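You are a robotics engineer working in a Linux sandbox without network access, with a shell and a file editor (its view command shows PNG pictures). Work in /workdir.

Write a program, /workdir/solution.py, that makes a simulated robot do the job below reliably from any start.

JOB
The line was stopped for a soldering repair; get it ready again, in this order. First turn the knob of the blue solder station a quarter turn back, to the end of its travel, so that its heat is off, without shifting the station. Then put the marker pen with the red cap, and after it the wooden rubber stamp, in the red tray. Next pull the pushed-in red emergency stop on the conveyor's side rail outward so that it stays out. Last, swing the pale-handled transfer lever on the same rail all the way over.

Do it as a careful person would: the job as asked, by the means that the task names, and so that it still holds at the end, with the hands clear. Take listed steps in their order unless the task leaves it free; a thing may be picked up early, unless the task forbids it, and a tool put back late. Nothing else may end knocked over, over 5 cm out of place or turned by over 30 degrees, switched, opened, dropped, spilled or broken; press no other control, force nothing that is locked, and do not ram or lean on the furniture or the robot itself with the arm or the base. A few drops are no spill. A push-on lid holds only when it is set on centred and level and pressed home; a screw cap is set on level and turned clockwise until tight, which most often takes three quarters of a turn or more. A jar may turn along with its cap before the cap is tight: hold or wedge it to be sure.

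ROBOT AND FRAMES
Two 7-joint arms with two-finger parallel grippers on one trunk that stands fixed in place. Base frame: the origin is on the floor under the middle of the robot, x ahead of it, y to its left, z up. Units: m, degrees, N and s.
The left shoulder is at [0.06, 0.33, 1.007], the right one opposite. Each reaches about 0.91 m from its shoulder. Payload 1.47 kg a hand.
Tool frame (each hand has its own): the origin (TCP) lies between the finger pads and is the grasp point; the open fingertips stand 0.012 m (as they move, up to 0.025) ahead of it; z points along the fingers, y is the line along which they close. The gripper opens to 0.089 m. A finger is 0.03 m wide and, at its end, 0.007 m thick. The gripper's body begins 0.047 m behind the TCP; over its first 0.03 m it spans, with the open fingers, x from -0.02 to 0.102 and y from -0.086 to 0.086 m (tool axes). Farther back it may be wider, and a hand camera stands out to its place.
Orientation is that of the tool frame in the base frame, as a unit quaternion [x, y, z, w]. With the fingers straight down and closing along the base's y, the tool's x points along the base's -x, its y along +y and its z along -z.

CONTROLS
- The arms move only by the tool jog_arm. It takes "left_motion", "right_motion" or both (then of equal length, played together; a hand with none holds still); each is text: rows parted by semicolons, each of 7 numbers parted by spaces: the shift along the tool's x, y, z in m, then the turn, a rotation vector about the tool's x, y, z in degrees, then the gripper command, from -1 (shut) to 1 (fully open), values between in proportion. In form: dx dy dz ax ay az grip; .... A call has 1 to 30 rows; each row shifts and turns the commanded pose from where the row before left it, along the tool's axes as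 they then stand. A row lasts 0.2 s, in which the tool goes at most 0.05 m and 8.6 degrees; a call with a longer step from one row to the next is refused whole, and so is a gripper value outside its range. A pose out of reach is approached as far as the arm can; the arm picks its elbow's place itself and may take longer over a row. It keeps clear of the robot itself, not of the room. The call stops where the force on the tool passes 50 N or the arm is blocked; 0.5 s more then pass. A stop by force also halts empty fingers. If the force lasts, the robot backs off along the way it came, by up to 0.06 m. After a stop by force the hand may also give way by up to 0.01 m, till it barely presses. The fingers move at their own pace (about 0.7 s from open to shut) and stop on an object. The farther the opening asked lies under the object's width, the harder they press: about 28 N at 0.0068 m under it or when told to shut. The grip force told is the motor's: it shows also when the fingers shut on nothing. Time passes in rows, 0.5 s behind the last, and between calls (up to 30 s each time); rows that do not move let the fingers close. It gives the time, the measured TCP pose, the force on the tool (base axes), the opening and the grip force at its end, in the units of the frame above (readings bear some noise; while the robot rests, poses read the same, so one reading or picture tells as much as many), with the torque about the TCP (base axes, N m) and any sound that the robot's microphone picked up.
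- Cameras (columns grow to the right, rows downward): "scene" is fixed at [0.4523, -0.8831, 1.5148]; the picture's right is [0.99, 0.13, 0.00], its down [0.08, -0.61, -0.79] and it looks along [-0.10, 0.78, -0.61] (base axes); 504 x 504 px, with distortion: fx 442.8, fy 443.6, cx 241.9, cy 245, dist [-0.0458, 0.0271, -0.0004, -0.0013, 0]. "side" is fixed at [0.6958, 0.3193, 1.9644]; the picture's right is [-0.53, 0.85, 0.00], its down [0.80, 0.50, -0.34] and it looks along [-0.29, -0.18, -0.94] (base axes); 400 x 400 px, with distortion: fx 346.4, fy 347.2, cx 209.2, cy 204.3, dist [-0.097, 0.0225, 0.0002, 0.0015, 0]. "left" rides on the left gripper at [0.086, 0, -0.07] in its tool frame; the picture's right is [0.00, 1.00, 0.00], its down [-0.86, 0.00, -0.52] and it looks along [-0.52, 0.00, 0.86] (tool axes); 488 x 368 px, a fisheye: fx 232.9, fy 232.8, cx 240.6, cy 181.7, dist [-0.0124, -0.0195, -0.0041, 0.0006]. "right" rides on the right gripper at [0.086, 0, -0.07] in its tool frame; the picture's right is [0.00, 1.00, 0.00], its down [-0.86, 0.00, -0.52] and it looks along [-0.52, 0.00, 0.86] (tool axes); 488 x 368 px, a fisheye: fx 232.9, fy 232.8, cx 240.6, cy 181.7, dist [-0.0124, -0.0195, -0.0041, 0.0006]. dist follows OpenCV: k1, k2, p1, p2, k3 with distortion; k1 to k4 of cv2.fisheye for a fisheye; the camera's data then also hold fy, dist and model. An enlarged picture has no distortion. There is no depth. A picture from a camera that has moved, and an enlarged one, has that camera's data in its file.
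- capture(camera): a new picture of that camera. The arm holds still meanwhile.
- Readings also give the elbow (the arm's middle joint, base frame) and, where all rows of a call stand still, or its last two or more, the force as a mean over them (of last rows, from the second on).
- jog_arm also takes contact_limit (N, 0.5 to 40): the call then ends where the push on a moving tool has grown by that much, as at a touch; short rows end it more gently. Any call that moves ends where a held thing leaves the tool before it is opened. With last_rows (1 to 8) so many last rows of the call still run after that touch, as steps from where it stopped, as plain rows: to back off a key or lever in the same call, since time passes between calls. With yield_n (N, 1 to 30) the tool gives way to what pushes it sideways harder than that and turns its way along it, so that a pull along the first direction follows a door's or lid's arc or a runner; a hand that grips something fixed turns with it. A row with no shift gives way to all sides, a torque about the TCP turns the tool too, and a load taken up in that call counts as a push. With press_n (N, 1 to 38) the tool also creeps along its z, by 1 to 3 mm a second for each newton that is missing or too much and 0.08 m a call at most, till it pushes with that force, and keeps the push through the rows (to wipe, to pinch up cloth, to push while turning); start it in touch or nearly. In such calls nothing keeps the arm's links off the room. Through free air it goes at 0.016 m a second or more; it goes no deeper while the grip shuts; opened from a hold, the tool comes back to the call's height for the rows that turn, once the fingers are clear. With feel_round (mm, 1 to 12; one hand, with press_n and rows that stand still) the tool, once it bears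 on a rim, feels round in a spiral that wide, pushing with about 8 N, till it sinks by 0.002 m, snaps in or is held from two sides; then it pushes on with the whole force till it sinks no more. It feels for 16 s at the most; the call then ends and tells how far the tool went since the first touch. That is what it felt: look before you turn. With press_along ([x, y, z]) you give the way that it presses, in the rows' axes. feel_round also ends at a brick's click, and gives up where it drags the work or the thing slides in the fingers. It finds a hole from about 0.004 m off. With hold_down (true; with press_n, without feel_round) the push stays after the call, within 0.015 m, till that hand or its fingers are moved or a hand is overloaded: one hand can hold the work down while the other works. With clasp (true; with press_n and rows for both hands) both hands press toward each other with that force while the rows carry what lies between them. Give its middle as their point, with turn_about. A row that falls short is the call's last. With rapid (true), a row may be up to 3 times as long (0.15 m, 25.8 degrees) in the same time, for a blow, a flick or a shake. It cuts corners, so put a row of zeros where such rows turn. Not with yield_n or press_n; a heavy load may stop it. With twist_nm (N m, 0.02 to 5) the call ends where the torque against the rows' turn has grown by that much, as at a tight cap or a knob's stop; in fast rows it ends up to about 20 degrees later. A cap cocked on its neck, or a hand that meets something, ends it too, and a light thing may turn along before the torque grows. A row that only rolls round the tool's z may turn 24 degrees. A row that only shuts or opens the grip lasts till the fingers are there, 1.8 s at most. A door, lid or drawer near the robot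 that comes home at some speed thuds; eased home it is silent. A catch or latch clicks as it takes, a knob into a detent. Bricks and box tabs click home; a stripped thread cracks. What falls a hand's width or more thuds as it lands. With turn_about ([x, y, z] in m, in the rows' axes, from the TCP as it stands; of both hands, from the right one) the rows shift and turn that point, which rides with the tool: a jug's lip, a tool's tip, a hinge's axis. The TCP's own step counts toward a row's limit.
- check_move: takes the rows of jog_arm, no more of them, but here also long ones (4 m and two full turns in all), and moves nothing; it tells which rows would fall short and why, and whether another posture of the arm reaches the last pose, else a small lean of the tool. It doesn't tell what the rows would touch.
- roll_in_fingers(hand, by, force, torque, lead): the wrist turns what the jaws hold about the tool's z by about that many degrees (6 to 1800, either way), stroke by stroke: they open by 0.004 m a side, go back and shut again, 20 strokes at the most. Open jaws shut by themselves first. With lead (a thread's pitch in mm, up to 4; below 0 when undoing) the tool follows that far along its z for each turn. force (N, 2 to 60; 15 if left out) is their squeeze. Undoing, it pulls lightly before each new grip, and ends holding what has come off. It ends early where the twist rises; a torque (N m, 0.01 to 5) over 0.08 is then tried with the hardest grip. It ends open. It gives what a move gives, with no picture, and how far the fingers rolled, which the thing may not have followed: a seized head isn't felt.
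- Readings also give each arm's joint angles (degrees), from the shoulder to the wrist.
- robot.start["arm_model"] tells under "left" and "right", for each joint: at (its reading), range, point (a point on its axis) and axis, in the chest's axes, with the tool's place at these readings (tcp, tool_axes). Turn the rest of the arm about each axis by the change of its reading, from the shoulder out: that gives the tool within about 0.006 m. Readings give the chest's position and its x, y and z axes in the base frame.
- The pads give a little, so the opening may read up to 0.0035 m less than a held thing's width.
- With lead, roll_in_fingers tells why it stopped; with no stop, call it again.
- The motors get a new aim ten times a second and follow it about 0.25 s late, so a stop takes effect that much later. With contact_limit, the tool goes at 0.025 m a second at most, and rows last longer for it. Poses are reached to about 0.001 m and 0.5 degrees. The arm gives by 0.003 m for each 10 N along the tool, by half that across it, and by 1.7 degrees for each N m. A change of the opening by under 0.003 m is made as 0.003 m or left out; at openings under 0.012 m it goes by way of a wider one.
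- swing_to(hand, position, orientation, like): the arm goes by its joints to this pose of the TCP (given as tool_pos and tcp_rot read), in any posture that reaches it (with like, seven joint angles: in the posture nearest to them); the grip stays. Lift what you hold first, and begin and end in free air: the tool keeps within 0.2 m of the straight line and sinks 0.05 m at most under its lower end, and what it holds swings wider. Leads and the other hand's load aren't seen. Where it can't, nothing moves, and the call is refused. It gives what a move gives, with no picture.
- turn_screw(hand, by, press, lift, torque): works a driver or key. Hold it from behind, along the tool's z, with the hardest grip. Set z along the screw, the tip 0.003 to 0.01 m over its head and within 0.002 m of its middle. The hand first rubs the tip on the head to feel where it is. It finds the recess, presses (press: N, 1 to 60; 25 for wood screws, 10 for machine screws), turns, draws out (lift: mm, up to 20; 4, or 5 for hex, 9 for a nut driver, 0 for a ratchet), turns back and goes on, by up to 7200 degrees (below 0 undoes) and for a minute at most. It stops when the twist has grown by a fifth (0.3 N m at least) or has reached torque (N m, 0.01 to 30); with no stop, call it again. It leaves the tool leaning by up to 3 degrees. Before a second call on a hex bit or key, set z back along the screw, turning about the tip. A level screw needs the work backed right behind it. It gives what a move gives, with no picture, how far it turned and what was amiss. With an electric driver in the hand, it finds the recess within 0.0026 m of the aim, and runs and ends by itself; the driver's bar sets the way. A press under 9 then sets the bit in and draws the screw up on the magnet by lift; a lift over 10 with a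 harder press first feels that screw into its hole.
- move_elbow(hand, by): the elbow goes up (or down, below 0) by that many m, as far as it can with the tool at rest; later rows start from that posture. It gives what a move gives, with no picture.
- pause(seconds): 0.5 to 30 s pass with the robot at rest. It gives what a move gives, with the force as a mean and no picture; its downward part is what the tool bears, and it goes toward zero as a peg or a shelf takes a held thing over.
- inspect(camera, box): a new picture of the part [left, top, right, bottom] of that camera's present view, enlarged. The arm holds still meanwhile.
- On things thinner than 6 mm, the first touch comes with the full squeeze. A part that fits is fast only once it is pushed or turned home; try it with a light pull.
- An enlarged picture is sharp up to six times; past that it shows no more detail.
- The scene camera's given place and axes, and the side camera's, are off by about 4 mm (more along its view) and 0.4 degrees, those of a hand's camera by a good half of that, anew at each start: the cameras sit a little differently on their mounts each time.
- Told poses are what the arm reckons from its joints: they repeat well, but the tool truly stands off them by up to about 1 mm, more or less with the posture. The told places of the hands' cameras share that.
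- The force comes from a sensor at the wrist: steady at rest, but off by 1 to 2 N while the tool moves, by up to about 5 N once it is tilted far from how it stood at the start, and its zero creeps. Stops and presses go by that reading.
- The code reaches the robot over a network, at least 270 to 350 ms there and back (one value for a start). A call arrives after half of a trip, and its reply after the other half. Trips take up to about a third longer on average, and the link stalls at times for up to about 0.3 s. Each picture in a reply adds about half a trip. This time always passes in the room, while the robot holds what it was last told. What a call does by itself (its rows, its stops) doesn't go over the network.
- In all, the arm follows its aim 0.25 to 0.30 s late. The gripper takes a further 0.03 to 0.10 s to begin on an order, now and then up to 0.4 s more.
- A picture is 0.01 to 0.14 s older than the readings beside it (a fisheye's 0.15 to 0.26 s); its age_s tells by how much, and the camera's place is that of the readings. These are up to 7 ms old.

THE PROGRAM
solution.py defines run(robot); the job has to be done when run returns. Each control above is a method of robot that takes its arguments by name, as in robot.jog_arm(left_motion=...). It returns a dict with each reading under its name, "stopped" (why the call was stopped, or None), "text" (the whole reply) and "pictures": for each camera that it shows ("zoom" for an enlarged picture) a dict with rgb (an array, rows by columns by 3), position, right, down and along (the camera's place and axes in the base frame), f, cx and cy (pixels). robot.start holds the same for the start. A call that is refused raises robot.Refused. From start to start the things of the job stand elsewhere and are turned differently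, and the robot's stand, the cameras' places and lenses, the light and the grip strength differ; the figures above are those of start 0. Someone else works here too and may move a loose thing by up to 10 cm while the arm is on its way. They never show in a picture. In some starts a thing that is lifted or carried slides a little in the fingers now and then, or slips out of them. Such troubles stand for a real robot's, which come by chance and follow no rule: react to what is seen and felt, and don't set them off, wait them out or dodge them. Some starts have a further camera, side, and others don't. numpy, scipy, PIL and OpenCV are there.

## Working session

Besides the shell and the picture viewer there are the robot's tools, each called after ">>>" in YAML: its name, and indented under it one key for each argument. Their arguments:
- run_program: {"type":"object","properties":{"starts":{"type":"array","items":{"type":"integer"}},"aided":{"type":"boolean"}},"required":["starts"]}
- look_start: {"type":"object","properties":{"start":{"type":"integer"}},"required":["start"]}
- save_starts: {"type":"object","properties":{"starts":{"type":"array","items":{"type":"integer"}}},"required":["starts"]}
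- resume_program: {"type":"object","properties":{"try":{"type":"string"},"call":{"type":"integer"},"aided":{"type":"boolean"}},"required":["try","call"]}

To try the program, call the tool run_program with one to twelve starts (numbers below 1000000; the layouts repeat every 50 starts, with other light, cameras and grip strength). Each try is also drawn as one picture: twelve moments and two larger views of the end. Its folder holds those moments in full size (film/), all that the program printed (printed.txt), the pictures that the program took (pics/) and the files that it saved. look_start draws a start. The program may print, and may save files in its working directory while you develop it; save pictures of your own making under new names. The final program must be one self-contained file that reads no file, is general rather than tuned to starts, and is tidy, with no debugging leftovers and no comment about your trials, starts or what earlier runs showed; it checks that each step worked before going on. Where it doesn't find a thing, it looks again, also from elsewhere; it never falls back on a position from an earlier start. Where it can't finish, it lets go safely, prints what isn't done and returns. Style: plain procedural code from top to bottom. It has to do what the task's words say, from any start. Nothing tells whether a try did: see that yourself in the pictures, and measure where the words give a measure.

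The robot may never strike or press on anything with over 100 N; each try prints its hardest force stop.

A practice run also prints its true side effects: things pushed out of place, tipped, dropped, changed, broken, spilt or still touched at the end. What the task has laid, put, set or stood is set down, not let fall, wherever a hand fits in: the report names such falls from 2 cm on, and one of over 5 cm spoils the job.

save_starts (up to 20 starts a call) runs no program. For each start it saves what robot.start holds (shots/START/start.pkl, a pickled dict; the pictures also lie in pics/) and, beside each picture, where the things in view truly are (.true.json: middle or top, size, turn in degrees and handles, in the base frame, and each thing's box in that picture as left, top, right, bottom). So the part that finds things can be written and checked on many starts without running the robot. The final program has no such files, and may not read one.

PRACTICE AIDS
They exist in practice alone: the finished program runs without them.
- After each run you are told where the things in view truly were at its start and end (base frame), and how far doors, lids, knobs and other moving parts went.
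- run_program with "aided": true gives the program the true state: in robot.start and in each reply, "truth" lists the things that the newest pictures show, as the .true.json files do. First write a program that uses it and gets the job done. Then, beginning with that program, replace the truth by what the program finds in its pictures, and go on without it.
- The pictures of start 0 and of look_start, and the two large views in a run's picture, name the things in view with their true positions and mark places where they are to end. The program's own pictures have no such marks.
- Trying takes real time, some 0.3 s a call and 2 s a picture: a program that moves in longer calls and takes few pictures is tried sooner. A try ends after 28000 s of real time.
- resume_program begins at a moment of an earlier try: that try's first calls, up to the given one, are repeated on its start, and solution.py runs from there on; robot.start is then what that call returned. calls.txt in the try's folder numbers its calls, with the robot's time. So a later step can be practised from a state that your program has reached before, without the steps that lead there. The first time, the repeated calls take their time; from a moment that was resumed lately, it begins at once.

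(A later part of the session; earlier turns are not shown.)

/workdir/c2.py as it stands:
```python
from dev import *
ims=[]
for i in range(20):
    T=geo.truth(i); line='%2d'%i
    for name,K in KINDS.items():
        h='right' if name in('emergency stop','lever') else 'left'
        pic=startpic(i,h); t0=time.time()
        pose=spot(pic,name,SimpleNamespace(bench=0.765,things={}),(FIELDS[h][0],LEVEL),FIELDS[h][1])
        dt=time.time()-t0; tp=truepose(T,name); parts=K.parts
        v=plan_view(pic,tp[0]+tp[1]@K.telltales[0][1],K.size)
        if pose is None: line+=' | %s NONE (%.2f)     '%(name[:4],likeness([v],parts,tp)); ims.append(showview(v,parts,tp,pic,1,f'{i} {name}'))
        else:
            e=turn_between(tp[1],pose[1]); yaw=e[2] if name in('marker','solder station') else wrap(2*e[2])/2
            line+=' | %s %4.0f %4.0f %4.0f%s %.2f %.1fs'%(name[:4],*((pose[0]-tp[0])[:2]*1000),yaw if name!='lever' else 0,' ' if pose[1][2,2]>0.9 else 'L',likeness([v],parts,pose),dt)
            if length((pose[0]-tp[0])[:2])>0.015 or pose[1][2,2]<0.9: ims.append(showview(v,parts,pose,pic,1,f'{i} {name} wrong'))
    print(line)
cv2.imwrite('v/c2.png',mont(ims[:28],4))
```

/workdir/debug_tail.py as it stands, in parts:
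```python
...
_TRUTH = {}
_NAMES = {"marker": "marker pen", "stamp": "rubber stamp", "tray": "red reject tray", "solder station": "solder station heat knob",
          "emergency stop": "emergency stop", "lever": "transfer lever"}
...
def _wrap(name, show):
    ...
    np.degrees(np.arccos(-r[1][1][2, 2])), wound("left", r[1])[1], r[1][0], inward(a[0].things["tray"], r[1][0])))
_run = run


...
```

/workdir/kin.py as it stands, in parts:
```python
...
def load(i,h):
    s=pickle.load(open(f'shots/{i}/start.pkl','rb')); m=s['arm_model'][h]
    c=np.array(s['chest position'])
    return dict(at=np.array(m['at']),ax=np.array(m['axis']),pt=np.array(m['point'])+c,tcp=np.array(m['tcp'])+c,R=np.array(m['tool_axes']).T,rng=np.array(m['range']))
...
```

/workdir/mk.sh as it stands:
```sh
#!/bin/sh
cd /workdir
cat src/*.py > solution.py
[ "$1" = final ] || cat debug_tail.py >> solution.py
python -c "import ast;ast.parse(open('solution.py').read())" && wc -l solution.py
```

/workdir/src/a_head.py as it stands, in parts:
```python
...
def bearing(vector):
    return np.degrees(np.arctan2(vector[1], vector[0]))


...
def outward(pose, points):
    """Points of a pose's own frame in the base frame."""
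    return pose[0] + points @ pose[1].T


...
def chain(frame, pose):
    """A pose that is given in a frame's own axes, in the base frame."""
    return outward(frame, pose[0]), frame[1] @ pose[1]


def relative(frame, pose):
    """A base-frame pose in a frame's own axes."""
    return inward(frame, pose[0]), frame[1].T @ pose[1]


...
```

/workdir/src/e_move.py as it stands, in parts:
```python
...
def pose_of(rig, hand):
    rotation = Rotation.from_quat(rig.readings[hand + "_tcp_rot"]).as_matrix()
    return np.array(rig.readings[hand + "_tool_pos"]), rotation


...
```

View /workdir/v/a.png

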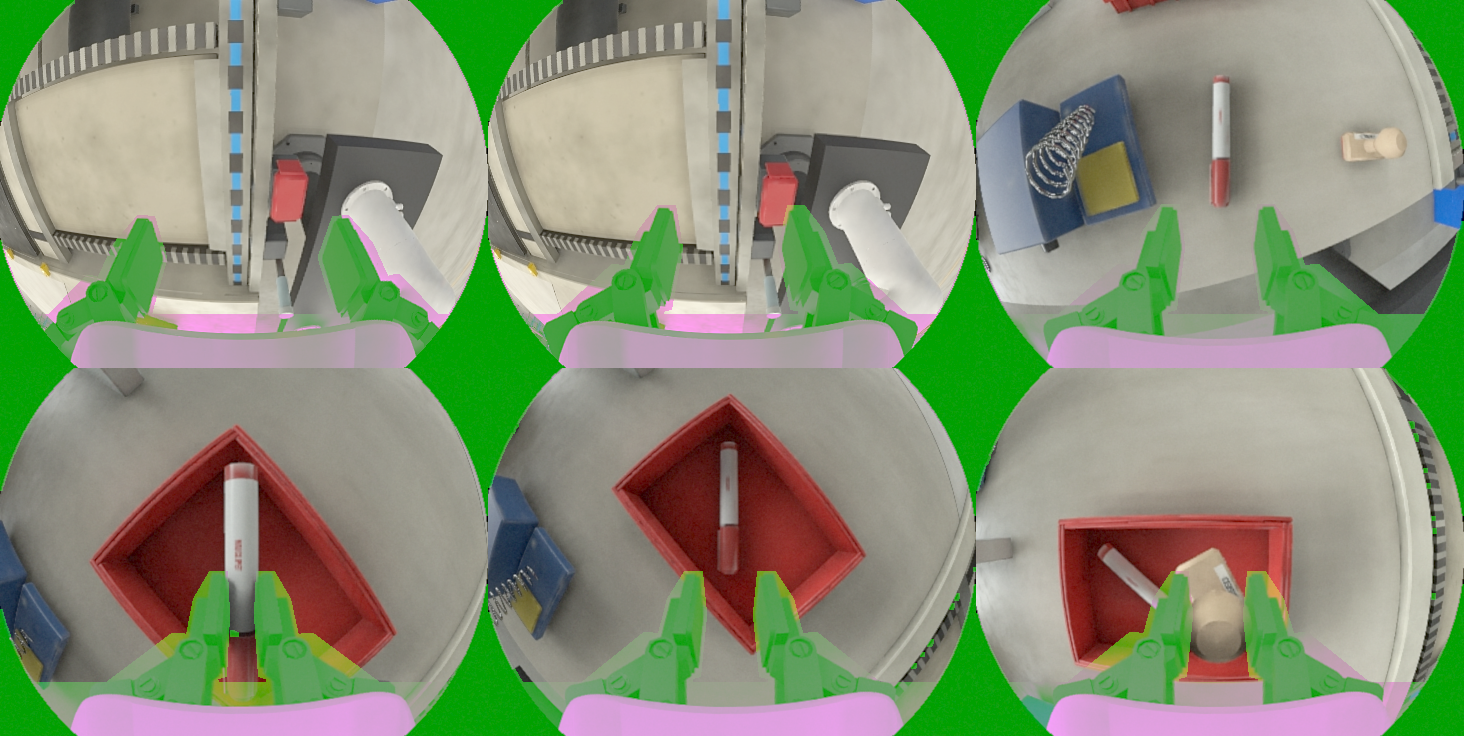

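View /workdir/v/b.png

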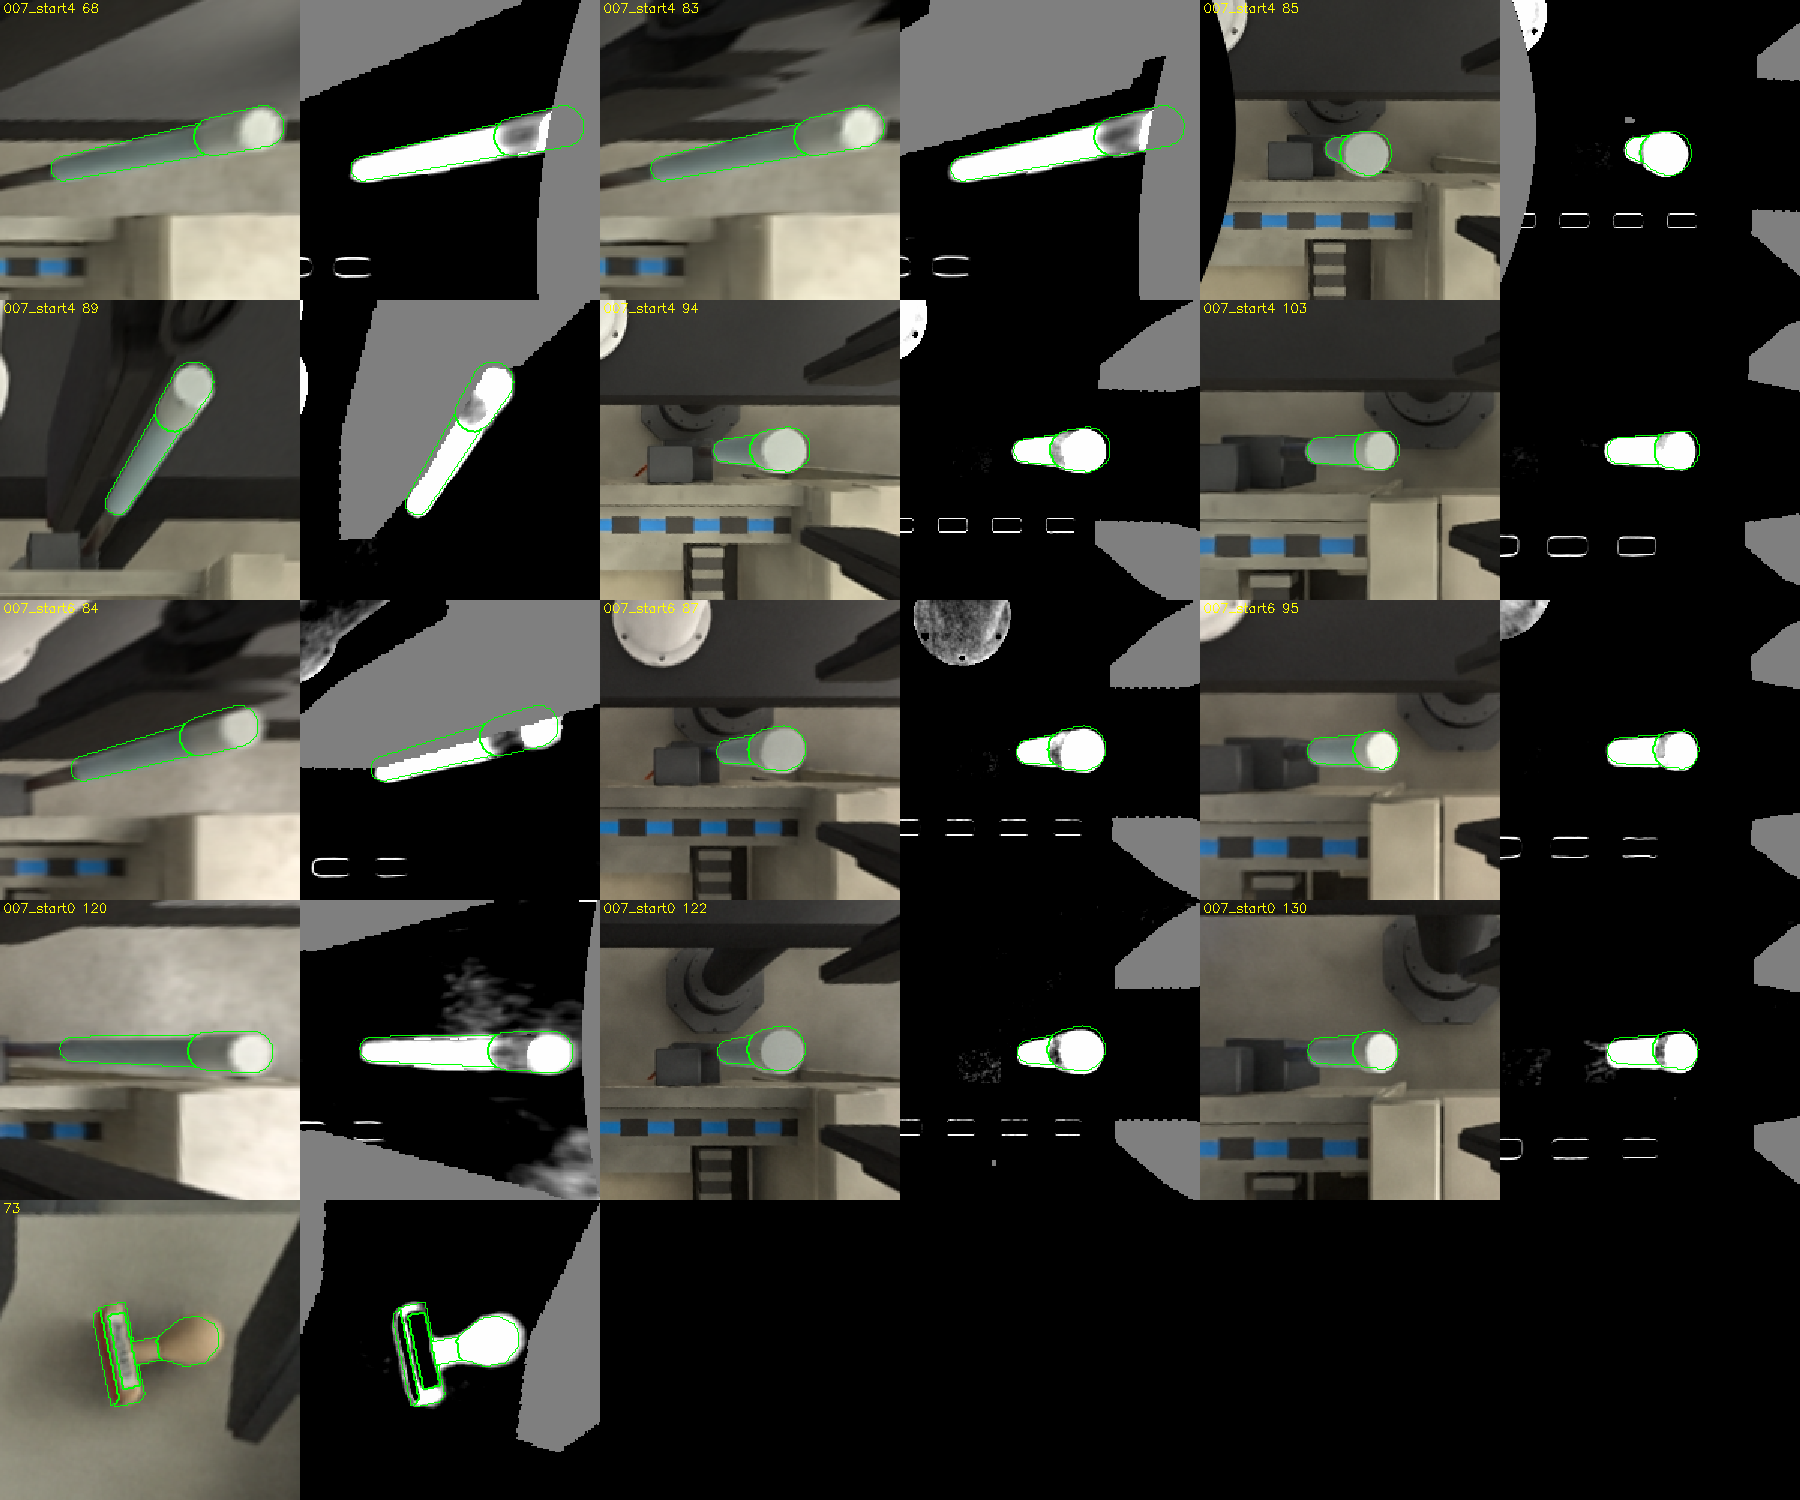

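```bash
cd /workdir && python c2.py | cut -c1-200 && python - <<'E'
s=open('debug_tail.py').read()
s=s.replace('''_run = run
''','''

def _inhand(a, r):
    rig = a[0]
    if not rig.load or _NAMES[rig.load.name] not in _TRUTH:
        return ""
    t = _TRUTH[_NAMES[rig.load.name]]
    tool = pose_of(rig, "left")
    pose = chain(tool, relative(rig.load.grip, (np.zeros(3), LEVEL)))
    centre = outward(pose, 0.038 * Z * (rig.load.name == "stamp"))
    return "IN HAND off by (tool axes) %s yaw %.0f vs %s tilt %s" % (
        ((np.array(t["centre"]) - centre) @ tool[1] * 1000).round(1), bearing(pose[1][:, 0]), t.get("yaw"), t.get("tilt"))


_wrap("look", _inhand)
_run = run
''')
open('debug_tail.py','w').write(s)
E
./mk.sh
```

```text
 0 | sold   -0    1    0  0.84 0.1s | tray   -2    0    0  0.99 0.0s | mark   -2   -1    1  0.69 0.2s | stam   -3   -0    2  0.94 0.7s | emer    1   -3   -0  0.99 0.0s | leve    1   -1    0  0.99 0.0s
 1 | sold    2    4    0  0.85 0.0s | tray   -2    0   -1  0.98 0.0s | mark   -1    1   -0  0.88 0.2s | stam   -1   -1   -4  0.83 1.3s | emer    1    0    0  0.99 0.1s | leve    0   -0    0  0.99 0.0s
 2 | sold    0   -2    0  0.86 0.1s | tray    1   -2    0  0.99 0.0s | mark   -1   -2   -0  0.92 0.3s | stam   -1   -2   -2  0.91 0.6s | emer   -1   -3    0  0.99 0.0s | leve    0   -0    0  0.97 0.0s
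 3 | sold    1   -2    0  0.83 0.0s | tray    1   -1    1  0.99 0.0s | mark    0   -3    0  0.91 0.2s | stam   -3   -3    1  0.91 0.6s | emer   -0    0    0  0.99 0.0s | leve   -0    1    0  0.94 0.0s
 4 | sold    2    0    0  0.87 0.1s | tray    3   -3    0  0.99 0.0s | mark   -0   -1   -0  0.92 0.2s | stam    2   -1   10  0.88 0.6s | emer   -1   -2    0  0.99 0.0s | leve NONE (-1.00)     
 5 | sold   -0    3    0  0.87 0.1s | tray   -1    0    0  0.99 0.0s | mark    1    1   -1  0.89 0.2s | stam   -2    2    2  0.93 0.6s | emer   -1   -2   -2  0.98 0.0s | leve NONE (-1.00)     
 6 | sold   -0    0    0  0.83 0.1s | tray   -2   -1    0  0.99 0.0s | mark   -1   -1   -0  0.89 0.3s | stam   -2   -0    9  0.89 0.7s | emer    2    1    0  0.99 0.0s | leve    1    1    0  0.98 0.0s
 7 | sold    3    0   -0  0.84 0.1s | tray    3   -2    0  0.99 0.0s | mark    1    1   -1  0.87 0.2s | stam   -1   -1   -2  0.91 0.6s | emer   -1    2    0  0.99 0.1s | leve   -0    1    0  1.00 0.0s
 8 | sold    1    2    0  0.84 0.0s | tray NONE (-1.00)      | mark   -1   -1    0  0.91 0.3s | stam   -1   -1   -6  0.82 0.7s | emer    1    0   -2  0.99 0.0s | leve NONE (-1.00)     
 9 | sold    1   -1    0  0.86 0.0s | tray   -1   -2    0  0.98 0.0s | mark   -0   -1   -1  0.89 0.3s | stam   -3   -2    0  0.95 0.7s | emer   -1   -2    0  1.00 0.0s | leve   -0   -1    0  0.98 0.0s
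10 | sold   -1    3    0  0.84 0.0s | tray   -1   -0   -0  0.99 0.0s | mark   -2   -1    1  0.92 0.2s | stam   -5    1   -9  0.84 0.7s | emer   -2   -2    0  1.00 0.0s | leve   -1   -1    0  0.93 0.0s
11 | sold    2   -1    0  0.84 0.1s | tray    2   -2    0  0.99 0.0s | mark    1   -1    0  0.90 0.3s | stam   -1   -1   -0  0.92 2.0s | emer    0    1    0  0.99 0.0s | leve    0    1    0  0.96 0.0s
12 | sold    0    2   -1  0.86 0.1s | tray   -4   -1    0  0.97 0.0s | mark   -2   -1   -1  0.93 0.2s | stam   -5    1    1  0.90 0.6s | emer   -2   -3    0  1.00 0.0s | leve NONE (-1.00)     
13 | sold   -2    1    0  0.59 0.1s | tray   -2    3    0  0.99 0.0s | mark   -1    3   -0  0.93 0.1s | stam   -2    2    2  0.92 0.6s | emer    1    2    1  0.98 0.0s | leve NONE (-1.00)     
14 | sold    0   -2    0  0.84 0.0s | tray   -1   -1    0  0.97 0.0s | mark   -1   -2   -1  0.92 0.3s | stam   -3   -0   -2  0.84 1.3s | emer   -0   -1    0  1.00 0.1s | leve   -0   -0    0  1.00 0.0s
15 | sold   -0    2    0  0.83 0.0s | tray   -0    1   -0  0.96 0.0s | mark    0    1   -0  0.91 0.2s | stam    0    1    5  0.84 1.3s | emer    1   -2    1  0.99 0.0s | leve   -0   -1    0  0.98 0.1s
16 | sold    1    4    0  0.85 0.0s | tray   -2    1    0  0.99 0.0s | mark   -3    3   -1  0.90 0.2s | stam   -6   -1    0  0.88 0.7s | emer   -2    0    0  0.99 0.0s | leve   -1    1    0  0.97 0.0s
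17 | sold    3    4    0  0.84 0.0s | tray    3    1   -1  0.99 0.0s | mark    1    1   -1  0.85 0.3s | stam   -1    1    0  0.95 1.2s | emer   -1   -3    0  0.99 0.0s | leve   -0    0    0  0.95 0.0s
18 | sold    0   -0    0  0.87 0.0s | tray    1   -1   -0  0.99 0.0s | mark   -2   -1    0  0.94 0.3s | stam   -3   -2    2  0.93 0.7s | emer    0    2    0  0.91 0.0s | leve NONE (-1.00)     
19 | sold   -1   -3    0  0.83 0.0s | tray   -5   -4    0  0.98 0.0s | mark   -3   -3    0  0.89 0.3s | stam   -4   -5   -7  0.86 0.6s | emer   -2   -0    0  0.99 0.0s | leve   -1    1    0  0.97 0.0s
1176 solution.py
```

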